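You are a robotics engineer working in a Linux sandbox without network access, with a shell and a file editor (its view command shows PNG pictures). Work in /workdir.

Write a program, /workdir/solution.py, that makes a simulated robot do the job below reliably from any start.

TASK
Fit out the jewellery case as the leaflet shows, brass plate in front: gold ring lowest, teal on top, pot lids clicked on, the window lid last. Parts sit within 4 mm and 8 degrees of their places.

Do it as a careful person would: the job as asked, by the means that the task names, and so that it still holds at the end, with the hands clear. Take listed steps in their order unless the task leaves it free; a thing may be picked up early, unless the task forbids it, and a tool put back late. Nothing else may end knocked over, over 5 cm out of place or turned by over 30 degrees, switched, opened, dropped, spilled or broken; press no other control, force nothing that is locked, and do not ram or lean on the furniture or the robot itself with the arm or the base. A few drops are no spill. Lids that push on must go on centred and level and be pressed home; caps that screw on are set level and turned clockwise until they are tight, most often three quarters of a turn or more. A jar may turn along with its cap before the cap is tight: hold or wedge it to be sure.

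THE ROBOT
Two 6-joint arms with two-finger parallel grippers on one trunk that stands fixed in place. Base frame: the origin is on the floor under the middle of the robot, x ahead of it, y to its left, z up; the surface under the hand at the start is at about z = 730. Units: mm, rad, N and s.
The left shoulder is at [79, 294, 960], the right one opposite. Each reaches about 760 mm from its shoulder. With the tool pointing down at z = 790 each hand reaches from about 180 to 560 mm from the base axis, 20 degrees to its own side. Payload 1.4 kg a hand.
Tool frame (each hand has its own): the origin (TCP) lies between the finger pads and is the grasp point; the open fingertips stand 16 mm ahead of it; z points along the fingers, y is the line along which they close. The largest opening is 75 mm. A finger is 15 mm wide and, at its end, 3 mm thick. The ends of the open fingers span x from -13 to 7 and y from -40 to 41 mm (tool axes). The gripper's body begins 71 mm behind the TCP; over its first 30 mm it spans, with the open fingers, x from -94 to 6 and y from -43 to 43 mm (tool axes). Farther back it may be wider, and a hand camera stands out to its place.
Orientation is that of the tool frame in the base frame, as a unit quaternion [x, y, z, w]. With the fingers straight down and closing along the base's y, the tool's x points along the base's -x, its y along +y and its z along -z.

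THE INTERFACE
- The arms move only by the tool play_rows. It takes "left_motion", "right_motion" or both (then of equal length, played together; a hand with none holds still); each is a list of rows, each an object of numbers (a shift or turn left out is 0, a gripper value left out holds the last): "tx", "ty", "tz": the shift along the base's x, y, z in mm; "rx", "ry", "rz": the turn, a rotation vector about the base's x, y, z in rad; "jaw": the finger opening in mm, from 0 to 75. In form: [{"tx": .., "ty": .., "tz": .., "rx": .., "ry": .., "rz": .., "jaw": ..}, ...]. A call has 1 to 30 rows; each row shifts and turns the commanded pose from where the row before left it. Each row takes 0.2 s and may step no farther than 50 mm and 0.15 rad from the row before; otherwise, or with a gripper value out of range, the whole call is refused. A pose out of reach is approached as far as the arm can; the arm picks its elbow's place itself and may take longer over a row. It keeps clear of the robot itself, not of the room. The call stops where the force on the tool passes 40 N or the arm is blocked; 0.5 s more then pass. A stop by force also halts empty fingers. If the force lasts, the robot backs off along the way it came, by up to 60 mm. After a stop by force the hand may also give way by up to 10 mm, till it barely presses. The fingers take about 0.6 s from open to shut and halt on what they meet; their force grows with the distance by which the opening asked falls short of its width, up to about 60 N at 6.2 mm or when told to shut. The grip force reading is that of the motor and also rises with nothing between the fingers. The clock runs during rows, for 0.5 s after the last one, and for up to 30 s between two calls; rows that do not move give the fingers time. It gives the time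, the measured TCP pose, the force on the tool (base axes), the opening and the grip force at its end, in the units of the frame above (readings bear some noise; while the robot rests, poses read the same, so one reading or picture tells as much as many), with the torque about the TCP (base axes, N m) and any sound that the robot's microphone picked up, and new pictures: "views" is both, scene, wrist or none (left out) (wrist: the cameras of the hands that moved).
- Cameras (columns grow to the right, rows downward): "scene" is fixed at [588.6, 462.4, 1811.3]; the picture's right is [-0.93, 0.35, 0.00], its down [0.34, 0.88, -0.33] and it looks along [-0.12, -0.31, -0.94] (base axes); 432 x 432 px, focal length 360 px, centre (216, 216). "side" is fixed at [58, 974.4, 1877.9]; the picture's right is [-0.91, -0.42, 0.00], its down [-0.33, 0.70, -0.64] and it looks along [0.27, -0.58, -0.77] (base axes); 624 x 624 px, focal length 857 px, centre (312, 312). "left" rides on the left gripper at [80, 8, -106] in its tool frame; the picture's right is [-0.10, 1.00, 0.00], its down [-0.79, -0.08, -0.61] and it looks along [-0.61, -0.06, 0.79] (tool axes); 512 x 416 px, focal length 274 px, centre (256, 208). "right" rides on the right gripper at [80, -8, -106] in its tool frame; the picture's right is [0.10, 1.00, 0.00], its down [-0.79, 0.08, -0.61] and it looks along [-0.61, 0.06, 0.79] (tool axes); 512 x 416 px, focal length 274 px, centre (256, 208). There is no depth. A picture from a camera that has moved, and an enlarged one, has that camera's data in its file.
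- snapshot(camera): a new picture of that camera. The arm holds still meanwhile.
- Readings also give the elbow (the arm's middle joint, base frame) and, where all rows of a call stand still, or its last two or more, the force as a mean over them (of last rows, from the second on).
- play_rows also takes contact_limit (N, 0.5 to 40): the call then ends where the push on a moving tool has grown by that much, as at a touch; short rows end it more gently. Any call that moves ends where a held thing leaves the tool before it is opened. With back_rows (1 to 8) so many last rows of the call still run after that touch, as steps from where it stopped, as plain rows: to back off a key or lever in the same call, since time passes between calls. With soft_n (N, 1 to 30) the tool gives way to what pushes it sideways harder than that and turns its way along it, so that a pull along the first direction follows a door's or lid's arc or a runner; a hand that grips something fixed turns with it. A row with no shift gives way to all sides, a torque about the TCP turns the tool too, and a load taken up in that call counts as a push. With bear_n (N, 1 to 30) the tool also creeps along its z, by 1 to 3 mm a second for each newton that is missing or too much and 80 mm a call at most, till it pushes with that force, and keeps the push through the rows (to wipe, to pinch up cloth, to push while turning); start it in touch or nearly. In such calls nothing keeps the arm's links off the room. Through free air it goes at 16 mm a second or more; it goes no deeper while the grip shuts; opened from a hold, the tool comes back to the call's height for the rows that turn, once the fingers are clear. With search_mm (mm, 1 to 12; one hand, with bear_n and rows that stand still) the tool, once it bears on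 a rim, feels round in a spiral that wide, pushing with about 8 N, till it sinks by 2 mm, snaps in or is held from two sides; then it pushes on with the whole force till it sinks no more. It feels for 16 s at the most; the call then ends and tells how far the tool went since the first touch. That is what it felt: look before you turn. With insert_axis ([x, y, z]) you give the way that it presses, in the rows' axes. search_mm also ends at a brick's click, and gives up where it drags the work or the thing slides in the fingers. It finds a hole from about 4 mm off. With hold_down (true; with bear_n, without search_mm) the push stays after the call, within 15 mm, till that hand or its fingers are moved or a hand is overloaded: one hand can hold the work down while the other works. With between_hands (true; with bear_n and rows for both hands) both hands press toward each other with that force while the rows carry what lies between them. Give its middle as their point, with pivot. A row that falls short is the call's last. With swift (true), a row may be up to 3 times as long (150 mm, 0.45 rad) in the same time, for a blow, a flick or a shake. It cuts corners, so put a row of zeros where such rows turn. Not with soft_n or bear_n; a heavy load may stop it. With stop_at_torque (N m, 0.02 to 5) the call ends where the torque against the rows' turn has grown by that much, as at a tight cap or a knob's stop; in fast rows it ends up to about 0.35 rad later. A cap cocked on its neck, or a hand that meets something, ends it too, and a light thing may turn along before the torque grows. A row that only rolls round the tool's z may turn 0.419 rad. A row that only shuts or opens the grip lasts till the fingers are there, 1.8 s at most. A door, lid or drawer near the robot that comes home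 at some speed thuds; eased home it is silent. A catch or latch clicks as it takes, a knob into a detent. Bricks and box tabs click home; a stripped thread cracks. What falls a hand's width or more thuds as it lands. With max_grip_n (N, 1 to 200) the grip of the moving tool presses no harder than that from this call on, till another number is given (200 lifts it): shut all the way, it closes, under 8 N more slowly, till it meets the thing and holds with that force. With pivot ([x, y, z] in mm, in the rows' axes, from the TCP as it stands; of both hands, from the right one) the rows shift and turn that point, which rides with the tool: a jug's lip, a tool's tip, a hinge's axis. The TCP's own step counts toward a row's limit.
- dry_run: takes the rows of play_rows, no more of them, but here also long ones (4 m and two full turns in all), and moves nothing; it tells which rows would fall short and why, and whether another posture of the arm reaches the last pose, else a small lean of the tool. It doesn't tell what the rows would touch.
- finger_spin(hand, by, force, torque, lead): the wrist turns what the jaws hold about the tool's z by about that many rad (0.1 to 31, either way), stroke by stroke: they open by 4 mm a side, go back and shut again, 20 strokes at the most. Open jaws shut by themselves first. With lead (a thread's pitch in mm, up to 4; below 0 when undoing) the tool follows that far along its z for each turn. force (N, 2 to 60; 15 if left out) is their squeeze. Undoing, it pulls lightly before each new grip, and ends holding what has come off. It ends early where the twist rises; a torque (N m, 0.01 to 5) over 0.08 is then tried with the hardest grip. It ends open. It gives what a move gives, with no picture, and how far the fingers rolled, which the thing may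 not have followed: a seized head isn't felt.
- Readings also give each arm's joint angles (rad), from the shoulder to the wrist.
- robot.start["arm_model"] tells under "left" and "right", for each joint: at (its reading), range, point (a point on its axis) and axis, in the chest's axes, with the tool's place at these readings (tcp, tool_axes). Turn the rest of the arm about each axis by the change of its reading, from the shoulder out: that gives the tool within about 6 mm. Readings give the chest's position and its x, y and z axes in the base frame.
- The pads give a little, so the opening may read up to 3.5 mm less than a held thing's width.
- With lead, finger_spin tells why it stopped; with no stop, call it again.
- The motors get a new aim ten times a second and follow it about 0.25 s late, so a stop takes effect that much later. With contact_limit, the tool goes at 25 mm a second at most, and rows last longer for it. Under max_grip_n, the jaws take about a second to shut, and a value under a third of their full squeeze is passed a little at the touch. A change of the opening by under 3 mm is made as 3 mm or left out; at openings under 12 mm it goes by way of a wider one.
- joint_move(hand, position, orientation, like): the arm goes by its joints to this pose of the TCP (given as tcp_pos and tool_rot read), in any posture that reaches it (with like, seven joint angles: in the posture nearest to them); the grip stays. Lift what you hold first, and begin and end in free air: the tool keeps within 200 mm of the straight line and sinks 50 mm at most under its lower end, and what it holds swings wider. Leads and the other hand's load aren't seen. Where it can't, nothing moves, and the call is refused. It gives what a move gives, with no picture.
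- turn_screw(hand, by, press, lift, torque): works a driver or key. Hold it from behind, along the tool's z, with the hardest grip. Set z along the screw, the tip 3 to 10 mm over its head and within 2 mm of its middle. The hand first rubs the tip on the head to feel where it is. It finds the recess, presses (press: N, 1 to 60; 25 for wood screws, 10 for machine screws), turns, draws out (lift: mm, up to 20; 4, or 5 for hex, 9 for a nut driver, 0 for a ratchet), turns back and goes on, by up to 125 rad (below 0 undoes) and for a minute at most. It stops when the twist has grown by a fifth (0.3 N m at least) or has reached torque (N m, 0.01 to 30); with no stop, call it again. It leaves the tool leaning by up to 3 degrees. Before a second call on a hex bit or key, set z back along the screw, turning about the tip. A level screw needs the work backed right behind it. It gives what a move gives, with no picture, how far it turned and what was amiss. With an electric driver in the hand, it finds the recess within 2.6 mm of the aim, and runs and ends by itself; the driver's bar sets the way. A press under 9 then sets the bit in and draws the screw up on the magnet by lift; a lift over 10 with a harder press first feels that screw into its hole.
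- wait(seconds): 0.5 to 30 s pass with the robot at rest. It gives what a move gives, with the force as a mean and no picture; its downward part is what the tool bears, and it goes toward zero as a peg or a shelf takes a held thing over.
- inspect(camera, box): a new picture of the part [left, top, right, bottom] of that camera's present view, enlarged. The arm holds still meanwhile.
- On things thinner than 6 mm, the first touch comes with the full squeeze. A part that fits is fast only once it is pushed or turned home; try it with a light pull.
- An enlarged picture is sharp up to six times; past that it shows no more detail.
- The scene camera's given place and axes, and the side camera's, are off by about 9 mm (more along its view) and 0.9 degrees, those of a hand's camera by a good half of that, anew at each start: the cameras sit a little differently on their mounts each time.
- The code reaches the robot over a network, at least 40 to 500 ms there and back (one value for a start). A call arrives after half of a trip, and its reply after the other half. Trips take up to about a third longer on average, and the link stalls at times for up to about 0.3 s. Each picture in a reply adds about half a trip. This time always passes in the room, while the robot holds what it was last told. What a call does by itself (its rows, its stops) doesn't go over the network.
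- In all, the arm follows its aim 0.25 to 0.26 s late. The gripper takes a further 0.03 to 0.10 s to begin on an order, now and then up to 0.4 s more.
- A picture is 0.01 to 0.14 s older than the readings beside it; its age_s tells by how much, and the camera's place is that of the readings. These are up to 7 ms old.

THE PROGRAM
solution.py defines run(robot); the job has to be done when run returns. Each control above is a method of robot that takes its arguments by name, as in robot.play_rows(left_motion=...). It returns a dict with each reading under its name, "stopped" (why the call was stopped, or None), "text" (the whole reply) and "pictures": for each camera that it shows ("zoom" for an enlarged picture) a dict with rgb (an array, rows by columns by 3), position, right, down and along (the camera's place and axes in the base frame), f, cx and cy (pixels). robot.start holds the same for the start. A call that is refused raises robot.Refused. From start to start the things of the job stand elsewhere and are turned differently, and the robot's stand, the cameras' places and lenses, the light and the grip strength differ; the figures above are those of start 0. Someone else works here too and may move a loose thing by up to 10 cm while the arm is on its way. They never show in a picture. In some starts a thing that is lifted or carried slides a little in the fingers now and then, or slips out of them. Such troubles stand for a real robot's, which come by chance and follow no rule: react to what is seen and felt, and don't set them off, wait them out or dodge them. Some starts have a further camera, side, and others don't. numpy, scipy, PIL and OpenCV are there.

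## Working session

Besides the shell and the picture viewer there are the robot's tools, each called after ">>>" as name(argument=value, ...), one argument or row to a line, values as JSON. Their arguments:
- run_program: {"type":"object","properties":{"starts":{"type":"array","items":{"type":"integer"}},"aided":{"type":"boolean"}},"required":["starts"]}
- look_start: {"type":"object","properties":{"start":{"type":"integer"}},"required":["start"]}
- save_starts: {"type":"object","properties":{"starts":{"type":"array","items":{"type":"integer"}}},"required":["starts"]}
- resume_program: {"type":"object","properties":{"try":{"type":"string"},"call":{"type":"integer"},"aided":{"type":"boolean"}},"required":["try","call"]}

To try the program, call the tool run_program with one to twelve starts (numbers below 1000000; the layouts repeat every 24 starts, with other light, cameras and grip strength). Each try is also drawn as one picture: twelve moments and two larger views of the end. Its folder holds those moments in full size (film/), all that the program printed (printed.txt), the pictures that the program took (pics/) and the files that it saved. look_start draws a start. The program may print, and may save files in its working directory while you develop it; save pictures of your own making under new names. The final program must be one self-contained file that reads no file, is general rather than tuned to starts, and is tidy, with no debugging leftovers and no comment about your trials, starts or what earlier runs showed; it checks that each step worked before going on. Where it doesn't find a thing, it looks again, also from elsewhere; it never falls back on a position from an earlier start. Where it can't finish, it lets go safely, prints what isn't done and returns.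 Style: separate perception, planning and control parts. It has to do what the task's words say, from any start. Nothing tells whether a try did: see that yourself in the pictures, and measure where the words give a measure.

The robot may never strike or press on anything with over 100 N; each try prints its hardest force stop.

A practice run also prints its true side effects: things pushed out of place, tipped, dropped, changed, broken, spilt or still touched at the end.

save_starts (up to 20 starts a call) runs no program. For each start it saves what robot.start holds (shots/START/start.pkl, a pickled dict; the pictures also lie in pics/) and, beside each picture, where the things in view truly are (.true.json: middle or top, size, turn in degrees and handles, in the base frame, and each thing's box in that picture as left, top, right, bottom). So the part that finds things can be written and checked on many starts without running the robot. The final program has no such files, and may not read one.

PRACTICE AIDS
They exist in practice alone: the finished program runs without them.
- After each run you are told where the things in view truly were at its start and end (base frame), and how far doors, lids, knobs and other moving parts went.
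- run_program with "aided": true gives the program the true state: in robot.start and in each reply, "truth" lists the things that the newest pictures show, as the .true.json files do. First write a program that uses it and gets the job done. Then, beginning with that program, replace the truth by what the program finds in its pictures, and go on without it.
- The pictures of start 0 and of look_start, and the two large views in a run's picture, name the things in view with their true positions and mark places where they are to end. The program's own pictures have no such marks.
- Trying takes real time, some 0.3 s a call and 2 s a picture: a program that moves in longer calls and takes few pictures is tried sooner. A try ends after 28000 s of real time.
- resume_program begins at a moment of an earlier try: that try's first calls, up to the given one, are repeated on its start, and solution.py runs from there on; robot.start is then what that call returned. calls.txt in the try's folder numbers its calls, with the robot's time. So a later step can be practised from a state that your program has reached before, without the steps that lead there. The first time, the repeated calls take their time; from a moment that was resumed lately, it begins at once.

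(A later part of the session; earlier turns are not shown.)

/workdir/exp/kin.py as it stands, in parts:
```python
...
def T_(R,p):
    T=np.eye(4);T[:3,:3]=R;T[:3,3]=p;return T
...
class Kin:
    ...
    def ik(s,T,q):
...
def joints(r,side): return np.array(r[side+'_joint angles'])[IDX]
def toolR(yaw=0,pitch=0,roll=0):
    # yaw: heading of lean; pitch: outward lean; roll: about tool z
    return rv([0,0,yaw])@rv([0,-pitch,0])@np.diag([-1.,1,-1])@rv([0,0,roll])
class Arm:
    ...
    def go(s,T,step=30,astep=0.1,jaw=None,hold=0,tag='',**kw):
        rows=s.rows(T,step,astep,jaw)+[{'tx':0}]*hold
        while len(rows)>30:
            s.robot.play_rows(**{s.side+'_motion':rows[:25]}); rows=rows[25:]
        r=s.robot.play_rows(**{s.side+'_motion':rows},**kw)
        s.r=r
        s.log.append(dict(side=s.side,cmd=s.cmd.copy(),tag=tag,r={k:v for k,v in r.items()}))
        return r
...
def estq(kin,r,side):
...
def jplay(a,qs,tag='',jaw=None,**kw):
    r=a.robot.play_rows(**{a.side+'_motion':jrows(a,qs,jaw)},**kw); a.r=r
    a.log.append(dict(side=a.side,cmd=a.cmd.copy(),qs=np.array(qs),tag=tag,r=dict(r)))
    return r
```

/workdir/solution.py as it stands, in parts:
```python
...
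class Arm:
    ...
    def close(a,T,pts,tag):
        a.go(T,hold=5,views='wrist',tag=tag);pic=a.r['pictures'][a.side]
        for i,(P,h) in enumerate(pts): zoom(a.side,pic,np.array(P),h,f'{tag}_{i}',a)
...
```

View /workdir/tmp/m.png

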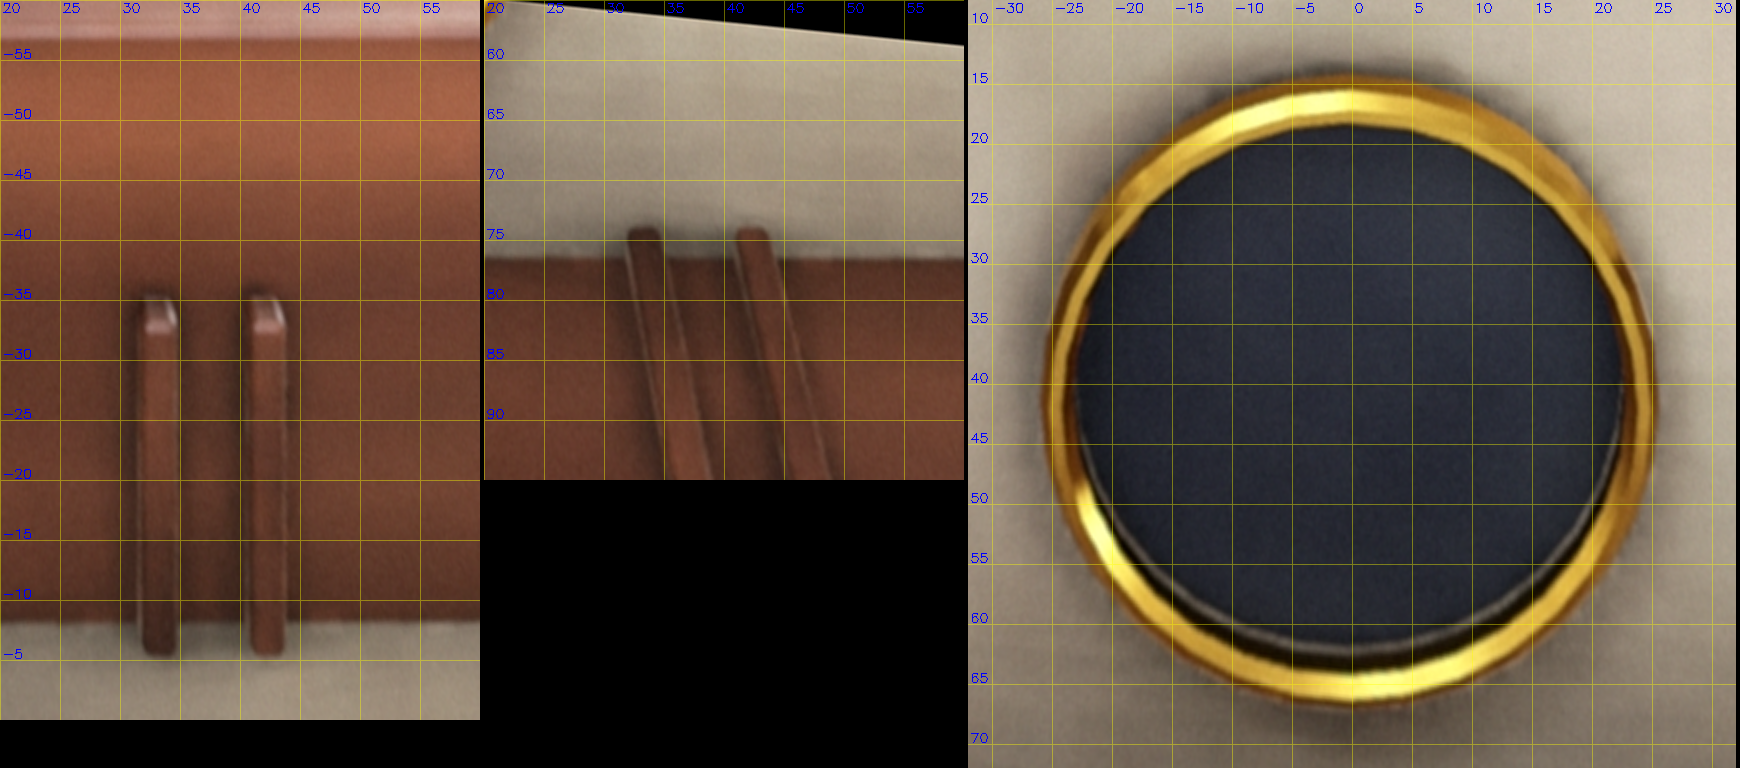

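View /workdir/tmp/m2.png

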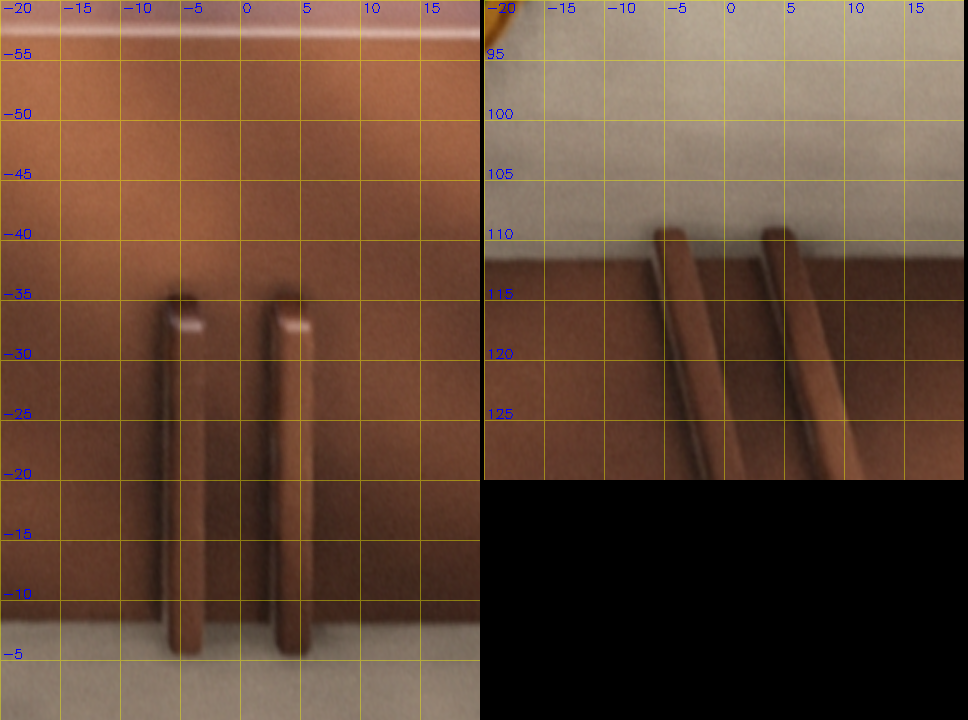

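```bash
cd /workdir; cat > exp/e5.py <<'E'
def run(robot):
    log=[]; t0=time.time(); out=open('out.txt','w')
    a=Arm(robot,'left',log)
    np.set_printoptions(precision=1,suppress=True,linewidth=200,floatmode='fixed',sign=' ')
    a.go(T_(toolR(-0.2,0.25),[500,200,870]),hold=3)
    q0,_=a.kin.ik(a.cmd,joints(a.r,'left'))
    def Q(): return estq(a.kin,a.r,'left')
    def P(*x): print(*x,file=out)
    f=np.array([8,30,20,20,15,14])*1e-3
    S=np.array([1,1,-1,1,1,1])
    for sg in(1,-1):
      for k in range(6):
        s=S*sg;qt=q0+k*1e-3
        jplay(a,[qt-s*(f+.015)]*3+[qt+s*f*.0,qt+s*f]+[qt+s*f]*3)
        e=Q()-qt;jplay(a,[qt]);P('A',sg,k,e*1e3,'neutral',(Q()-qt)*1e3)
    for amp in(1.0,1.25,1.5,1.75,2.0):
      for sg in(1,1,-1,-1):
        q=Q();s=S*sg
        jplay(a,[q+s*f*amp,q,q]);P('B',amp,sg,(Q()-q)*1e3*s)
    rng=np.random.default_rng(0)
    for n,hi,lo in((12,1.8,.7),(8,1.6,.8)):
      for k in range(6):
        qt=q0+rng.normal(0,.004,6);q=Q()
        jplay(a,[qt+S*f*A*(-1)**i for i,A in enumerate(np.linspace(hi,lo,n))]+[qt]);P('C',n,(q-qt)*1e3,'->',(Q()-qt)*1e3)
    out.close()
    print(time.time()-t0)
    pickle.dump((robot.start,log),open('log.pkl','wb'))
E
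cat exp/kin.py exp/e5.py > solution.py
```

```text
(no output)
```

>>> run_program(
  starts=[0,1],
)

```text
start 0: the program ran to its end; ended at 116 s after 57 calls; force stops 0; side effects: none; picture: runs/011_start0/film.png
truly, at the start (base frame, mm): walnut jewellery case middle [539.0, 170.0, 764.0], turned -89.0 degrees; long divider middle [425.0, 448.0, 758.0], turned -89.0 degrees; short divider middle [385.0, 447.0, 758.0], turned -89.0 degrees; short divider middle [345.0, 447.0, 758.0], turned -89.0 degrees; pink ring roll middle [424.0, -281.0, 754.0], turned 137.0 degrees; pink ring roll middle [612.0, -25.0, 754.0], turned 148.0 degrees; pink ring roll middle [592.0, -152.0, 754.0], turned -84.0 degrees; blue watch pillow middle [335.0, -99.0, 754.0], turned -171.0 degrees; black ring post middle [336.0, 305.0, 758.0], turned -35.0 degrees; gold band ring middle [388.0, 141.0, 740.0], turned 149.0 degrees; silver band ring middle [381.0, 67.0, 740.0], turned -89.0 degrees; teal band ring middle [392.0, 197.0, 740.0], turned 89.0 degrees; white earring pot middle [499.0, -106.0, 752.0], turned -89.0 degrees; red earring pot middle [513.0, -181.0, 752.0], turned 179.0 degrees; green earring pot middle [498.0, -21.0, 752.0], turned -89.0 degrees; window lid middle [560.0, 450.0, 755.0], turned -89.0 degrees
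truly, at the end (base frame, mm): walnut jewellery case middle [539.0, 170.0, 764.0], turned -89.0 degrees; long divider middle [425.0, 448.0, 758.0], turned -89.0 degrees; short divider middle [385.0, 447.0, 758.0], turned -89.0 degrees; short divider middle [345.0, 447.0, 758.0], turned -89.0 degrees; pink ring roll middle [424.0, -281.0, 754.0], turned 137.0 degrees; pink ring roll middle [612.0, -25.0, 754.0], turned 148.0 degrees; pink ring roll middle [592.0, -152.0, 754.0], turned -84.0 degrees; blue watch pillow middle [335.0, -99.0, 754.0], turned -171.0 degrees; black ring post middle [336.0, 305.0, 758.0], turned -35.0 degrees; gold band ring middle [388.0, 141.0, 740.0], turned 149.0 degrees; silver band ring middle [381.0, 67.0, 740.0], turned -89.0 degrees; teal band ring middle [392.0, 197.0, 740.0], turned 89.0 degrees; white earring pot middle [499.0, -106.0, 752.0], turned -89.0 degrees; red earring pot middle [513.0, -181.0, 752.0], turned 179.0 degrees; green earring pot middle [498.0, -21.0, 752.0], turned -89.0 degrees; window lid middle [560.0, 450.0, 755.0], turned -89.0 degrees
100.95359992980957

start 1: the program ran to its end; ended at 106 s after 57 calls; force stops 0; side effects: none; picture: runs/011_start1/film.png
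truly, at the start (base frame, mm): walnut jewellery case middle [544.0, 30.0, 764.0], turned -90.0 degrees; long divider middle [435.0, 310.0, 758.0], turned -90.0 degrees; short divider middle [395.0, 310.0, 758.0], turned -90.0 degrees; short divider middle [355.0, 310.0, 758.0], turned -90.0 degrees; pink ring roll middle [609.0, -271.0, 754.0], turned 162.0 degrees; pink ring roll middle [609.0, -130.0, 754.0], turned -107.0 degrees; pink ring roll middle [693.0, -338.0, 751.0], turned 89.0 degrees; blue watch pillow middle [535.0, -424.0, 754.0], turned -108.0 degrees; black ring post middle [332.0, 129.0, 758.0], turned -153.0 degrees; gold band ring middle [372.0, 10.0, 740.0], turned -92.0 degrees; silver band ring middle [374.0, -87.0, 740.0], turned 35.0 degrees; teal band ring middle [388.0, 59.0, 740.0], turned 100.0 degrees; white earring pot middle [500.0, -245.0, 752.0], turned -90.0 degrees; red earring pot middle [500.0, -330.0, 752.0], turned -90.0 degrees; green earring pot middle [500.0, -160.0, 752.0], turned -90.0 degrees; window lid middle [570.0, 310.0, 755.0], turned -90.0 degrees
truly, at the end (base frame, mm): walnut jewellery case middle [544.0, 30.0, 764.0], turned -90.0 degrees; long divider middle [435.0, 310.0, 758.0], turned -90.0 degrees; short divider middle [395.0, 310.0, 758.0], turned -90.0 degrees; short divider middle [355.0, 310.0, 758.0], turned -90.0 degrees; pink ring roll middle [609.0, -271.0, 754.0], turned 162.0 degrees; pink ring roll middle [609.0, -130.0, 754.0], turned -107.0 degrees; pink ring roll middle [693.0, -338.0, 751.0], turned 89.0 degrees; blue watch pillow middle [535.0, -424.0, 754.0], turned -108.0 degrees; black ring post middle [332.0, 129.0, 758.0], turned -153.0 degrees; gold band ring middle [372.0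, 10.0, 740.0], turned -92.0 degrees; silver band ring middle [374.0, -87.0, 740.0], turned 35.0 degrees; teal band ring middle [388.0, 59.0, 740.0], turned 100.0 degrees; white earring pot middle [500.0, -245.0, 752.0], turned -90.0 degrees; red earring pot middle [500.0, -330.0, 752.0], turned -90.0 degrees; green earring pot middle [500.0, -160.0, 752.0], turned -90.0 degrees; window lid middle [570.0, 310.0, 755.0], turned -90.0 degrees
98.87686395645142
```

```bash
cd /workdir; cat runs/011_start0/out.txt runs/011_start1/out.txt
```

```text
A 1 0 [ 3.6  1.7  3.1 -0.9  2.9  3.4] neutral [ 1.5  1.4  0.5  0.6  1.2  2.2]
A 1 1 [-0.0 -0.1 -0.4 -4.5 -3.2  2.2] neutral [-0.4 -0.6 -2.0 -1.5 -3.4  2.1]
A 1 2 [ 4.2 -0.4  9.5 -3.0  4.7  3.4] neutral [ 1.4 -2.1  9.2 -2.3  2.5  2.1]
A 1 3 [ 2.9  0.1  3.0 -2.5 -0.9  3.5] neutral [-1.3 -0.4  2.1 -2.6 -4.0  2.7]
A 1 4 [ 5.8  4.1 -0.8  0.6  4.3  6.6] neutral [ 1.6  3.1 -1.7  0.7  1.5  4.8]
A 1 5 [ 3.1  7.8 -9.2  5.3  0.0  3.0] neutral [ 0.3  6.3 -9.5  4.6 -1.8  2.8]
A -1 0 [-1.1  8.1 -1.3  7.8  3.6 -1.6] neutral [ 0.8 10.1  1.5  6.0  4.1 -1.5]
A -1 1 [-1.7  7.3  2.7  4.4  2.9 -6.4] neutral [ 1.1  7.4  4.4  4.1  3.0 -4.8]
A -1 2 [-5.9  5.4 13.8  1.6 -4.0 -7.5] neutral [-1.9  6.7 14.8  1.3 -0.8 -5.6]
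A -1 3 [-5.8  5.0 14.8 -2.0 -0.0 -8.2] neutral [-2.8  6.0 17.1 -2.5  0.7 -6.7]
A -1 4 [-2.9  8.2  5.1  3.8  1.4 -7.3] neutral [ 0.6  8.8  7.5  1.6  3.1 -5.8]
A -1 5 [-6.1  4.5 14.4 -3.9 -2.9 -8.4] neutral [-3.0  5.3 15.1 -3.9 -2.4 -6.6]
B 1.0 1 [ 0.5  1.3  0.7  0.2  0.1  0.2]
B 1.0 1 [ 0.6  0.9  0.8  0.1  1.1  2.0]
B 1.0 -1 [ 0.8  0.7  0.5  0.2  1.0  0.1]
B 1.0 -1 [-0.4  0.2 -0.0 -0.3 -0.2 -0.1]
B 1.25 1 [-1.3  0.0 -0.6 -0.5  0.2  0.8]
B 1.25 1 [-0.3 -0.1  0.1  0.2  0.1 -0.2]
B 1.25 -1 [ 0.6  0.5  9.0 -0.5  0.6  0.1]
B 1.25 -1 [-1.0 -0.4  4.2  0.5 -0.6 -0.4]
B 1.5 1 [ 1.9  1.1  3.7  2.7  0.5  0.7]
B 1.5 1 [ 0.5 -0.0 -0.0  0.1 -0.1  1.4]
B 1.5 -1 [-0.3 -0.2  5.5 -0.1  0.4  0.7]
B 1.5 -1 [ 0.2  0.1  5.2  0.2  0.2  0.1]
B 1.75 1 [ 0.1  4.8  6.2  4.4 -0.3  2.2]
B 1.75 1 [ 0.7  0.8 -0.7 -0.3  0.9  1.4]
B 1.75 -1 [ 1.2  0.4  6.8 -0.1  0.2  1.7]
B 1.75 -1 [  0.1   0.3  14.4   3.4   0.6   2.0]
B 2.0 1 [ 0.0  7.0  4.5  2.6  2.9  2.1]
B 2.0 1 [-0.4  4.4  3.1  3.7  0.4  1.8]
B 2.0 -1 [  2.4   4.6  19.4   5.6   1.4   6.8]
B 2.0 -1 [  0.2   1.5  10.8   2.5   1.8   2.0]
C 12 [ 0.1 23.5 75.7  2.6  5.2 -3.4] -> [ 1.0 18.2 14.1  4.3  5.4 -1.5]
C 12 [-3.7 13.9 19.5  9.7  5.8 -0.2] -> [-1.0 13.9  8.7  6.9  4.9  0.3]
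C 12 [ 13.5  18.5  10.8   4.7   4.6   1.7] -> [  2.8  16.7   8.1   3.3   3.5   1.4]
C 12 [-8.1 11.7  3.6 -5.1  4.0 -1.3] -> [-2.0 11.7  2.8 -4.5  3.5 -1.3]
C 12 [-4.0 15.5  5.2  4.6  2.7 -0.7] -> [-0.6 15.4  2.5  4.8  3.5  0.3]
C 12 [ 7.1 16.6  0.2 -1.1  0.8 -0.3] -> [ 2.5 16.2  1.4 -0.0  1.3  1.5]
C 8 [ 1.1 15.9 -2.3 -3.8  7.2 -3.1] -> [ 1.7 13.5  7.4 -4.8  6.8 -2.8]
C 8 [-6.3  9.8  9.5  2.5 -4.0 -4.6] -> [-1.9 10.0  5.1  2.7 -2.2 -1.6]
C 8 [-3.8  7.9  4.7  6.3  3.6  3.6] -> [ 1.2  8.6  0.3  5.7  3.4  3.1]
C 8 [13.6 12.3  0.0 -2.0  8.1  8.3] -> [ 4.1 11.2  0.9 -1.7  6.2  3.8]
C 8 [ 0.7 17.4 -4.4  3.1  0.1  2.2] -> [ 2.3 17.3 -0.1  3.4  1.5  2.1]
C 8 [-5.8  7.3  4.3 10.3  2.6 -1.7] -> [-2.0  8.0  3.6  8.7  2.5 -1.0]
A 1 0 [ 0.9  0.8 -1.5 -5.5 -2.0 -1.5] neutral [-1.9 -1.4 -0.7 -4.0 -4.3 -3.5]
A 1 1 [-0.5  4.9 -2.5  2.3 -4.9 -2.3] neutral [-1.0  2.2 -1.5  1.6 -5.7 -3.8]
A 1 2 [-1.3  5.4 -3.2  2.5 -4.2 -3.4] neutral [-3.2  4.4 -4.5  2.9 -5.3 -4.2]
A 1 3 [ 1.2  5.3 -3.7  4.6  0.3  3.7] neutral [-2.9  3.9 -5.3  5.3 -2.1  1.8]
A 1 4 [ 0.8  3.6 -1.4 -0.6 -1.0 -3.5] neutral [-1.8  3.1 -2.7  0.3 -3.6 -3.6]
A 1 5 [ 0.9 -1.6  3.8 -3.9 -0.6 -1.7] neutral [-1.7 -2.7  2.2 -3.3 -3.5 -3.6]
A -1 0 [-2.8  2.0 13.8 -9.4  3.4  1.2] neutral [ -1.6   2.6  15.7 -12.1   3.9   1.8]
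A -1 1 [  0.2   2.6  16.4 -11.5   4.3  -0.0] neutral [  1.3   4.6  16.6 -11.4   5.4   0.6]
A -1 2 [-3.4 10.0  4.4 -2.7  2.9 -1.8] neutral [-1.1 10.7  6.7 -4.9  2.6 -1.0]
A -1 3 [-1.0  8.9  3.3 -6.2  2.7  2.5] neutral [ 0.8  9.4  5.6 -7.0  3.8  4.2]
A -1 4 [ -1.2   2.6  15.0 -11.8   5.8   3.8] neutral [  0.6   4.1  15.4 -11.7   6.8   4.9]
A -1 5 [-5.8 13.2  4.5 -0.7 -1.0  2.3] neutral [-1.4 13.6  5.1 -1.3  1.2  1.5]
B 1.0 1 [-0.8  1.0  0.6  1.0  0.3  1.0]
B 1.0 1 [-0.0  0.2  0.0 -0.3  0.0 -0.0]
B 1.0 -1 [ 1.2  0.1  0.6  1.0 -0.1 -0.4]
B 1.0 -1 [ 0.0 -0.8 -0.5  0.3  0.1  0.6]
B 1.25 1 [ 0.0  0.3 -0.5 -0.3 -0.0  0.0]
B 1.25 1 [-0.2 -0.1  0.2  0.0  0.1 -0.1]
B 1.25 -1 [-0.2 -0.1  4.8  3.9  0.1 -0.1]
B 1.25 -1 [ 0.0 -0.1  0.7  1.3 -0.0  0.0]
B 1.5 1 [-0.2  6.1  8.3  5.0 -0.7  0.1]
B 1.5 1 [ 0.4  2.1  0.9  1.7  0.7  0.1]
B 1.5 -1 [ 0.4 -0.0 14.8  9.0 -0.1 -0.3]
B 1.5 -1 [ 0.0  0.1  5.6  4.7  0.1 -0.0]
B 1.75 1 [-0.6  9.3  9.8  6.7 -1.0 -0.5]
B 1.75 1 [ 0.6  7.0  5.7  4.8  0.6  0.1]
B 1.75 -1 [-0.7 -0.1 16.7  9.8 -1.3 -0.2]
B 1.75 -1 [-0.2 -1.4  9.3  7.4  1.8  2.5]
B 2.0 1 [ 0.2 11.9 11.1  8.9  0.9 -0.1]
B 2.0 1 [  0.1  10.8  10.2   7.9   0.4   1.2]
B 2.0 -1 [  0.2   3.9  23.4  13.5   0.8   1.1]
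B 2.0 -1 [-0.2  1.1 13.1 10.4 -0.8  2.8]
C 12 [  2.1  65.0  49.5 -22.7   9.2   1.0] -> [-1.7 19.3  1.1 -4.3  7.5 -0.3]
C 12 [-6.4 15.0  6.5  1.2  7.8  1.0] -> [-2.0 15.1  5.7 -4.2  9.0  1.7]
C 12 [12.5 19.8  7.8 -6.3  8.7  3.1] -> [ 3.5 18.4  7.9 -5.6  8.8  2.7]
C 12 [ -7.4  13.3   3.4 -14.0   9.2   0.1] -> [-3.5 13.6  1.1 -3.3  6.7  0.2]
C 12 [-5.5 17.4  3.6  5.8  5.9  0.7] -> [-4.0 15.2  8.1 -3.3  5.5  0.6]
C 12 [ 3.6 16.5  5.7 -9.1  2.8  0.1] -> [-1.5 16.0  2.4 -3.0  2.5 -0.4]
C 8 [-2.9 15.7 -1.4 -6.8  8.4 -5.0] -> [-2.7 15.7 -1.5 -4.8  8.4 -4.1]
C 8 [-10.7  12.1   0.6   2.4  -2.5  -5.9] -> [-6.2 12.2  4.1  0.2 -2.1 -4.5]
C 8 [-8.0 10.1  3.7  3.8  3.7  0.7] -> [-6.2 10.3  0.3  2.1  3.6  0.6]
C 8 [ 6.2 14.0 -0.0 -5.5  8.3  5.9] -> [ 0.2 12.9  2.2 -5.1  6.1  4.0]
C 8 [-3.2 19.2 -3.0 -0.4  0.1  2.4] -> [-2.1 18.7 -0.6  1.0  1.1  2.0]
C 8 [-10.2   8.8   3.9   7.9   2.2  -1.7] -> [-5.1  8.9  2.1  2.0  2.0 -0.4]
```

```bash
cd /workdir; ls; ls exp tmp runs; cat exp/kin.py
```

```text
exp
pics
runs
shots
solution.py
src
start0
tmp
exp:
e1.py
e2.py
e3.py
e4.py
e5.py
fit0.py
fit1.py
fit2.py
g1.py
g2.py
kin.py
rect.py

runs:
003_start2
004_start8
005_start21
006_start5
007_start0
008_start0
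008_start1
008_start2
009_start7
009_start8
010_start23
011_start0
011_start1

tmp:
a.txt
b.txt
m.png
m2.png
mont.py
scene0.png
scene1.png
sheet.py
tab.py
tab2.py
import numpy as np, pickle, time
from scipy.spatial.transform import Rotation as Rot
def rv(v): return Rot.from_rotvec(v).as_matrix()
def rvec(R): return Rot.from_matrix(R).as_rotvec()
def T_(R,p):
    T=np.eye(4);T[:3,:3]=R;T[:3,3]=p;return T
IDX=[0,1,3,4,5,6]
class Kin:
    def __init__(s,start,side):
        m=start['arm_model'][side]
        s.q0=np.array(m['at'])[IDX]; s.rng=np.array(m['range'])[IDX]
        s.p=np.array(m['point'])[IDX]+np.array([0,0,960.]); a=np.array(m['axis'])[IDX]; s.a=a/np.linalg.norm(a,axis=1)[:,None]
        R=Rot.from_matrix(np.array(m['tool_axes']).T).as_matrix()
        s.T0=T_(R,np.array(m['tcp'])+[0,0,960.])
    def fk(s,q,jac=False):
        T=np.eye(4);P=[];A=[]
        for i in range(6):
            P.append(T[:3,:3]@s.p[i]+T[:3,3]);A.append(T[:3,:3]@s.a[i])
            R=rv(s.a[i]*(q[i]-s.q0[i])); T=T@T_(R,s.p[i]-R@s.p[i])
        T=T@s.T0
        if not jac: return T
        P=np.array(P);A=np.array(A)
        return T,np.vstack([np.cross(A,T[:3,3]-P).T,A.T]),P
    def ik(s,T,q):
        q=np.array(q,float)
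        for _ in range(60):
            F,J,_=s.fk(q,True)
            e=np.r_[T[:3,3]-F[:3,3],rvec(T[:3,:3]@F[:3,:3].T)*200]
            J=J.copy();J[3:]*=200
            if np.abs(e).max()<1e-4:break
            d=np.linalg.solve(J.T@J+np.eye(6)*1e0,J.T@e)
            q+=d*min(1,0.3/np.abs(d).max())
        return q,np.abs(e).max()
def pose(r,side): return T_(Rot.from_quat(r[side+'_tool_rot']).as_matrix(),r[side+'_tcp_pos'])
def joints(r,side): return np.array(r[side+'_joint angles'])[IDX]
def toolR(yaw=0,pitch=0,roll=0):
    # yaw: heading of lean; pitch: outward lean; roll: about tool z
    return rv([0,0,yaw])@rv([0,-pitch,0])@np.diag([-1.,1,-1])@rv([0,0,roll])
class Arm:
    def __init__(s,robot,side,log):
        s.robot=robot;s.side=side;s.kin=Kin(robot.start,side);s.cmd=pose(robot.start,side);s.log=log;s.r=robot.start
    def rows(s,T,step=30,astep=0.1,jaw=None):
        d=T[:3,3]-s.cmd[:3,3];w=rvec(T[:3,:3]@s.cmd[:3,:3].T)
        n=int(max(1,np.ceil(np.linalg.norm(d)/step),np.ceil(np.linalg.norm(w)/astep)))
        row=dict(zip(['tx','ty','tz','rx','ry','rz'],[float(x) for x in np.r_[d,w]/n]))
        if jaw is not None: row['jaw']=jaw
        s.cmd=T.copy()
        return [row]*n
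    def go(s,T,step=30,astep=0.1,jaw=None,hold=0,tag='',**kw):
        rows=s.rows(T,step,astep,jaw)+[{'tx':0}]*hold
        while len(rows)>30:
            s.robot.play_rows(**{s.side+'_motion':rows[:25]}); rows=rows[25:]
        r=s.robot.play_rows(**{s.side+'_motion':rows},**kw)
        s.r=r
        s.log.append(dict(side=s.side,cmd=s.cmd.copy(),tag=tag,r={k:v for k,v in r.items()}))
        return r
    def shift(s,d,**kw):
        T=s.cmd.copy();T[:3,3]+=d;return s.go(T,**kw)
def estq(kin,r,side):
    qr=joints(r,side); q=qr.copy(); M=pose(r,side); el=np.array(r[side+'_elbow'])
    for _ in range(2):
        F,J,P=kin.fk(q,True)
        Je=np.zeros((3,6)); Je[:,0]=np.cross(kin.a[0],P[2]-P[0]); a1=J[3:,1]; Je[:,1]=np.cross(a1,P[2]-P[1])
        A=np.vstack([J[:3]/0.1,J[3:]/0.0008,Je/0.12,np.eye(6)/0.0007])
        b=np.r_[(M[:3,3]-F[:3,3])/0.1,rvec(M[:3,:3]@F[:3,:3].T)/0.0008,(el-P[2])/0.12,(qr-q)/0.0007]
        q=q+np.linalg.lstsq(A,b,rcond=None)[0]
    return q
def jrows(a,qs,jaw=None):
    rows=[]
    for q in qs:
        T=a.kin.fk(q)
        d=T[:3,3]-a.cmd[:3,3];w=rvec(T[:3,:3]@a.cmd[:3,:3].T)
        row=dict(zip(['tx','ty','tz','rx','ry','rz'],[float(x) for x in np.r_[d,w]]))
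        if jaw is not None: row['jaw']=jaw
        rows.append(row); a.cmd=T
    return rows
def jplay(a,qs,tag='',jaw=None,**kw):
    r=a.robot.play_rows(**{a.side+'_motion':jrows(a,qs,jaw)},**kw); a.r=r
    a.log.append(dict(side=a.side,cmd=a.cmd.copy(),qs=np.array(qs),tag=tag,r=dict(r)))
    return r
```

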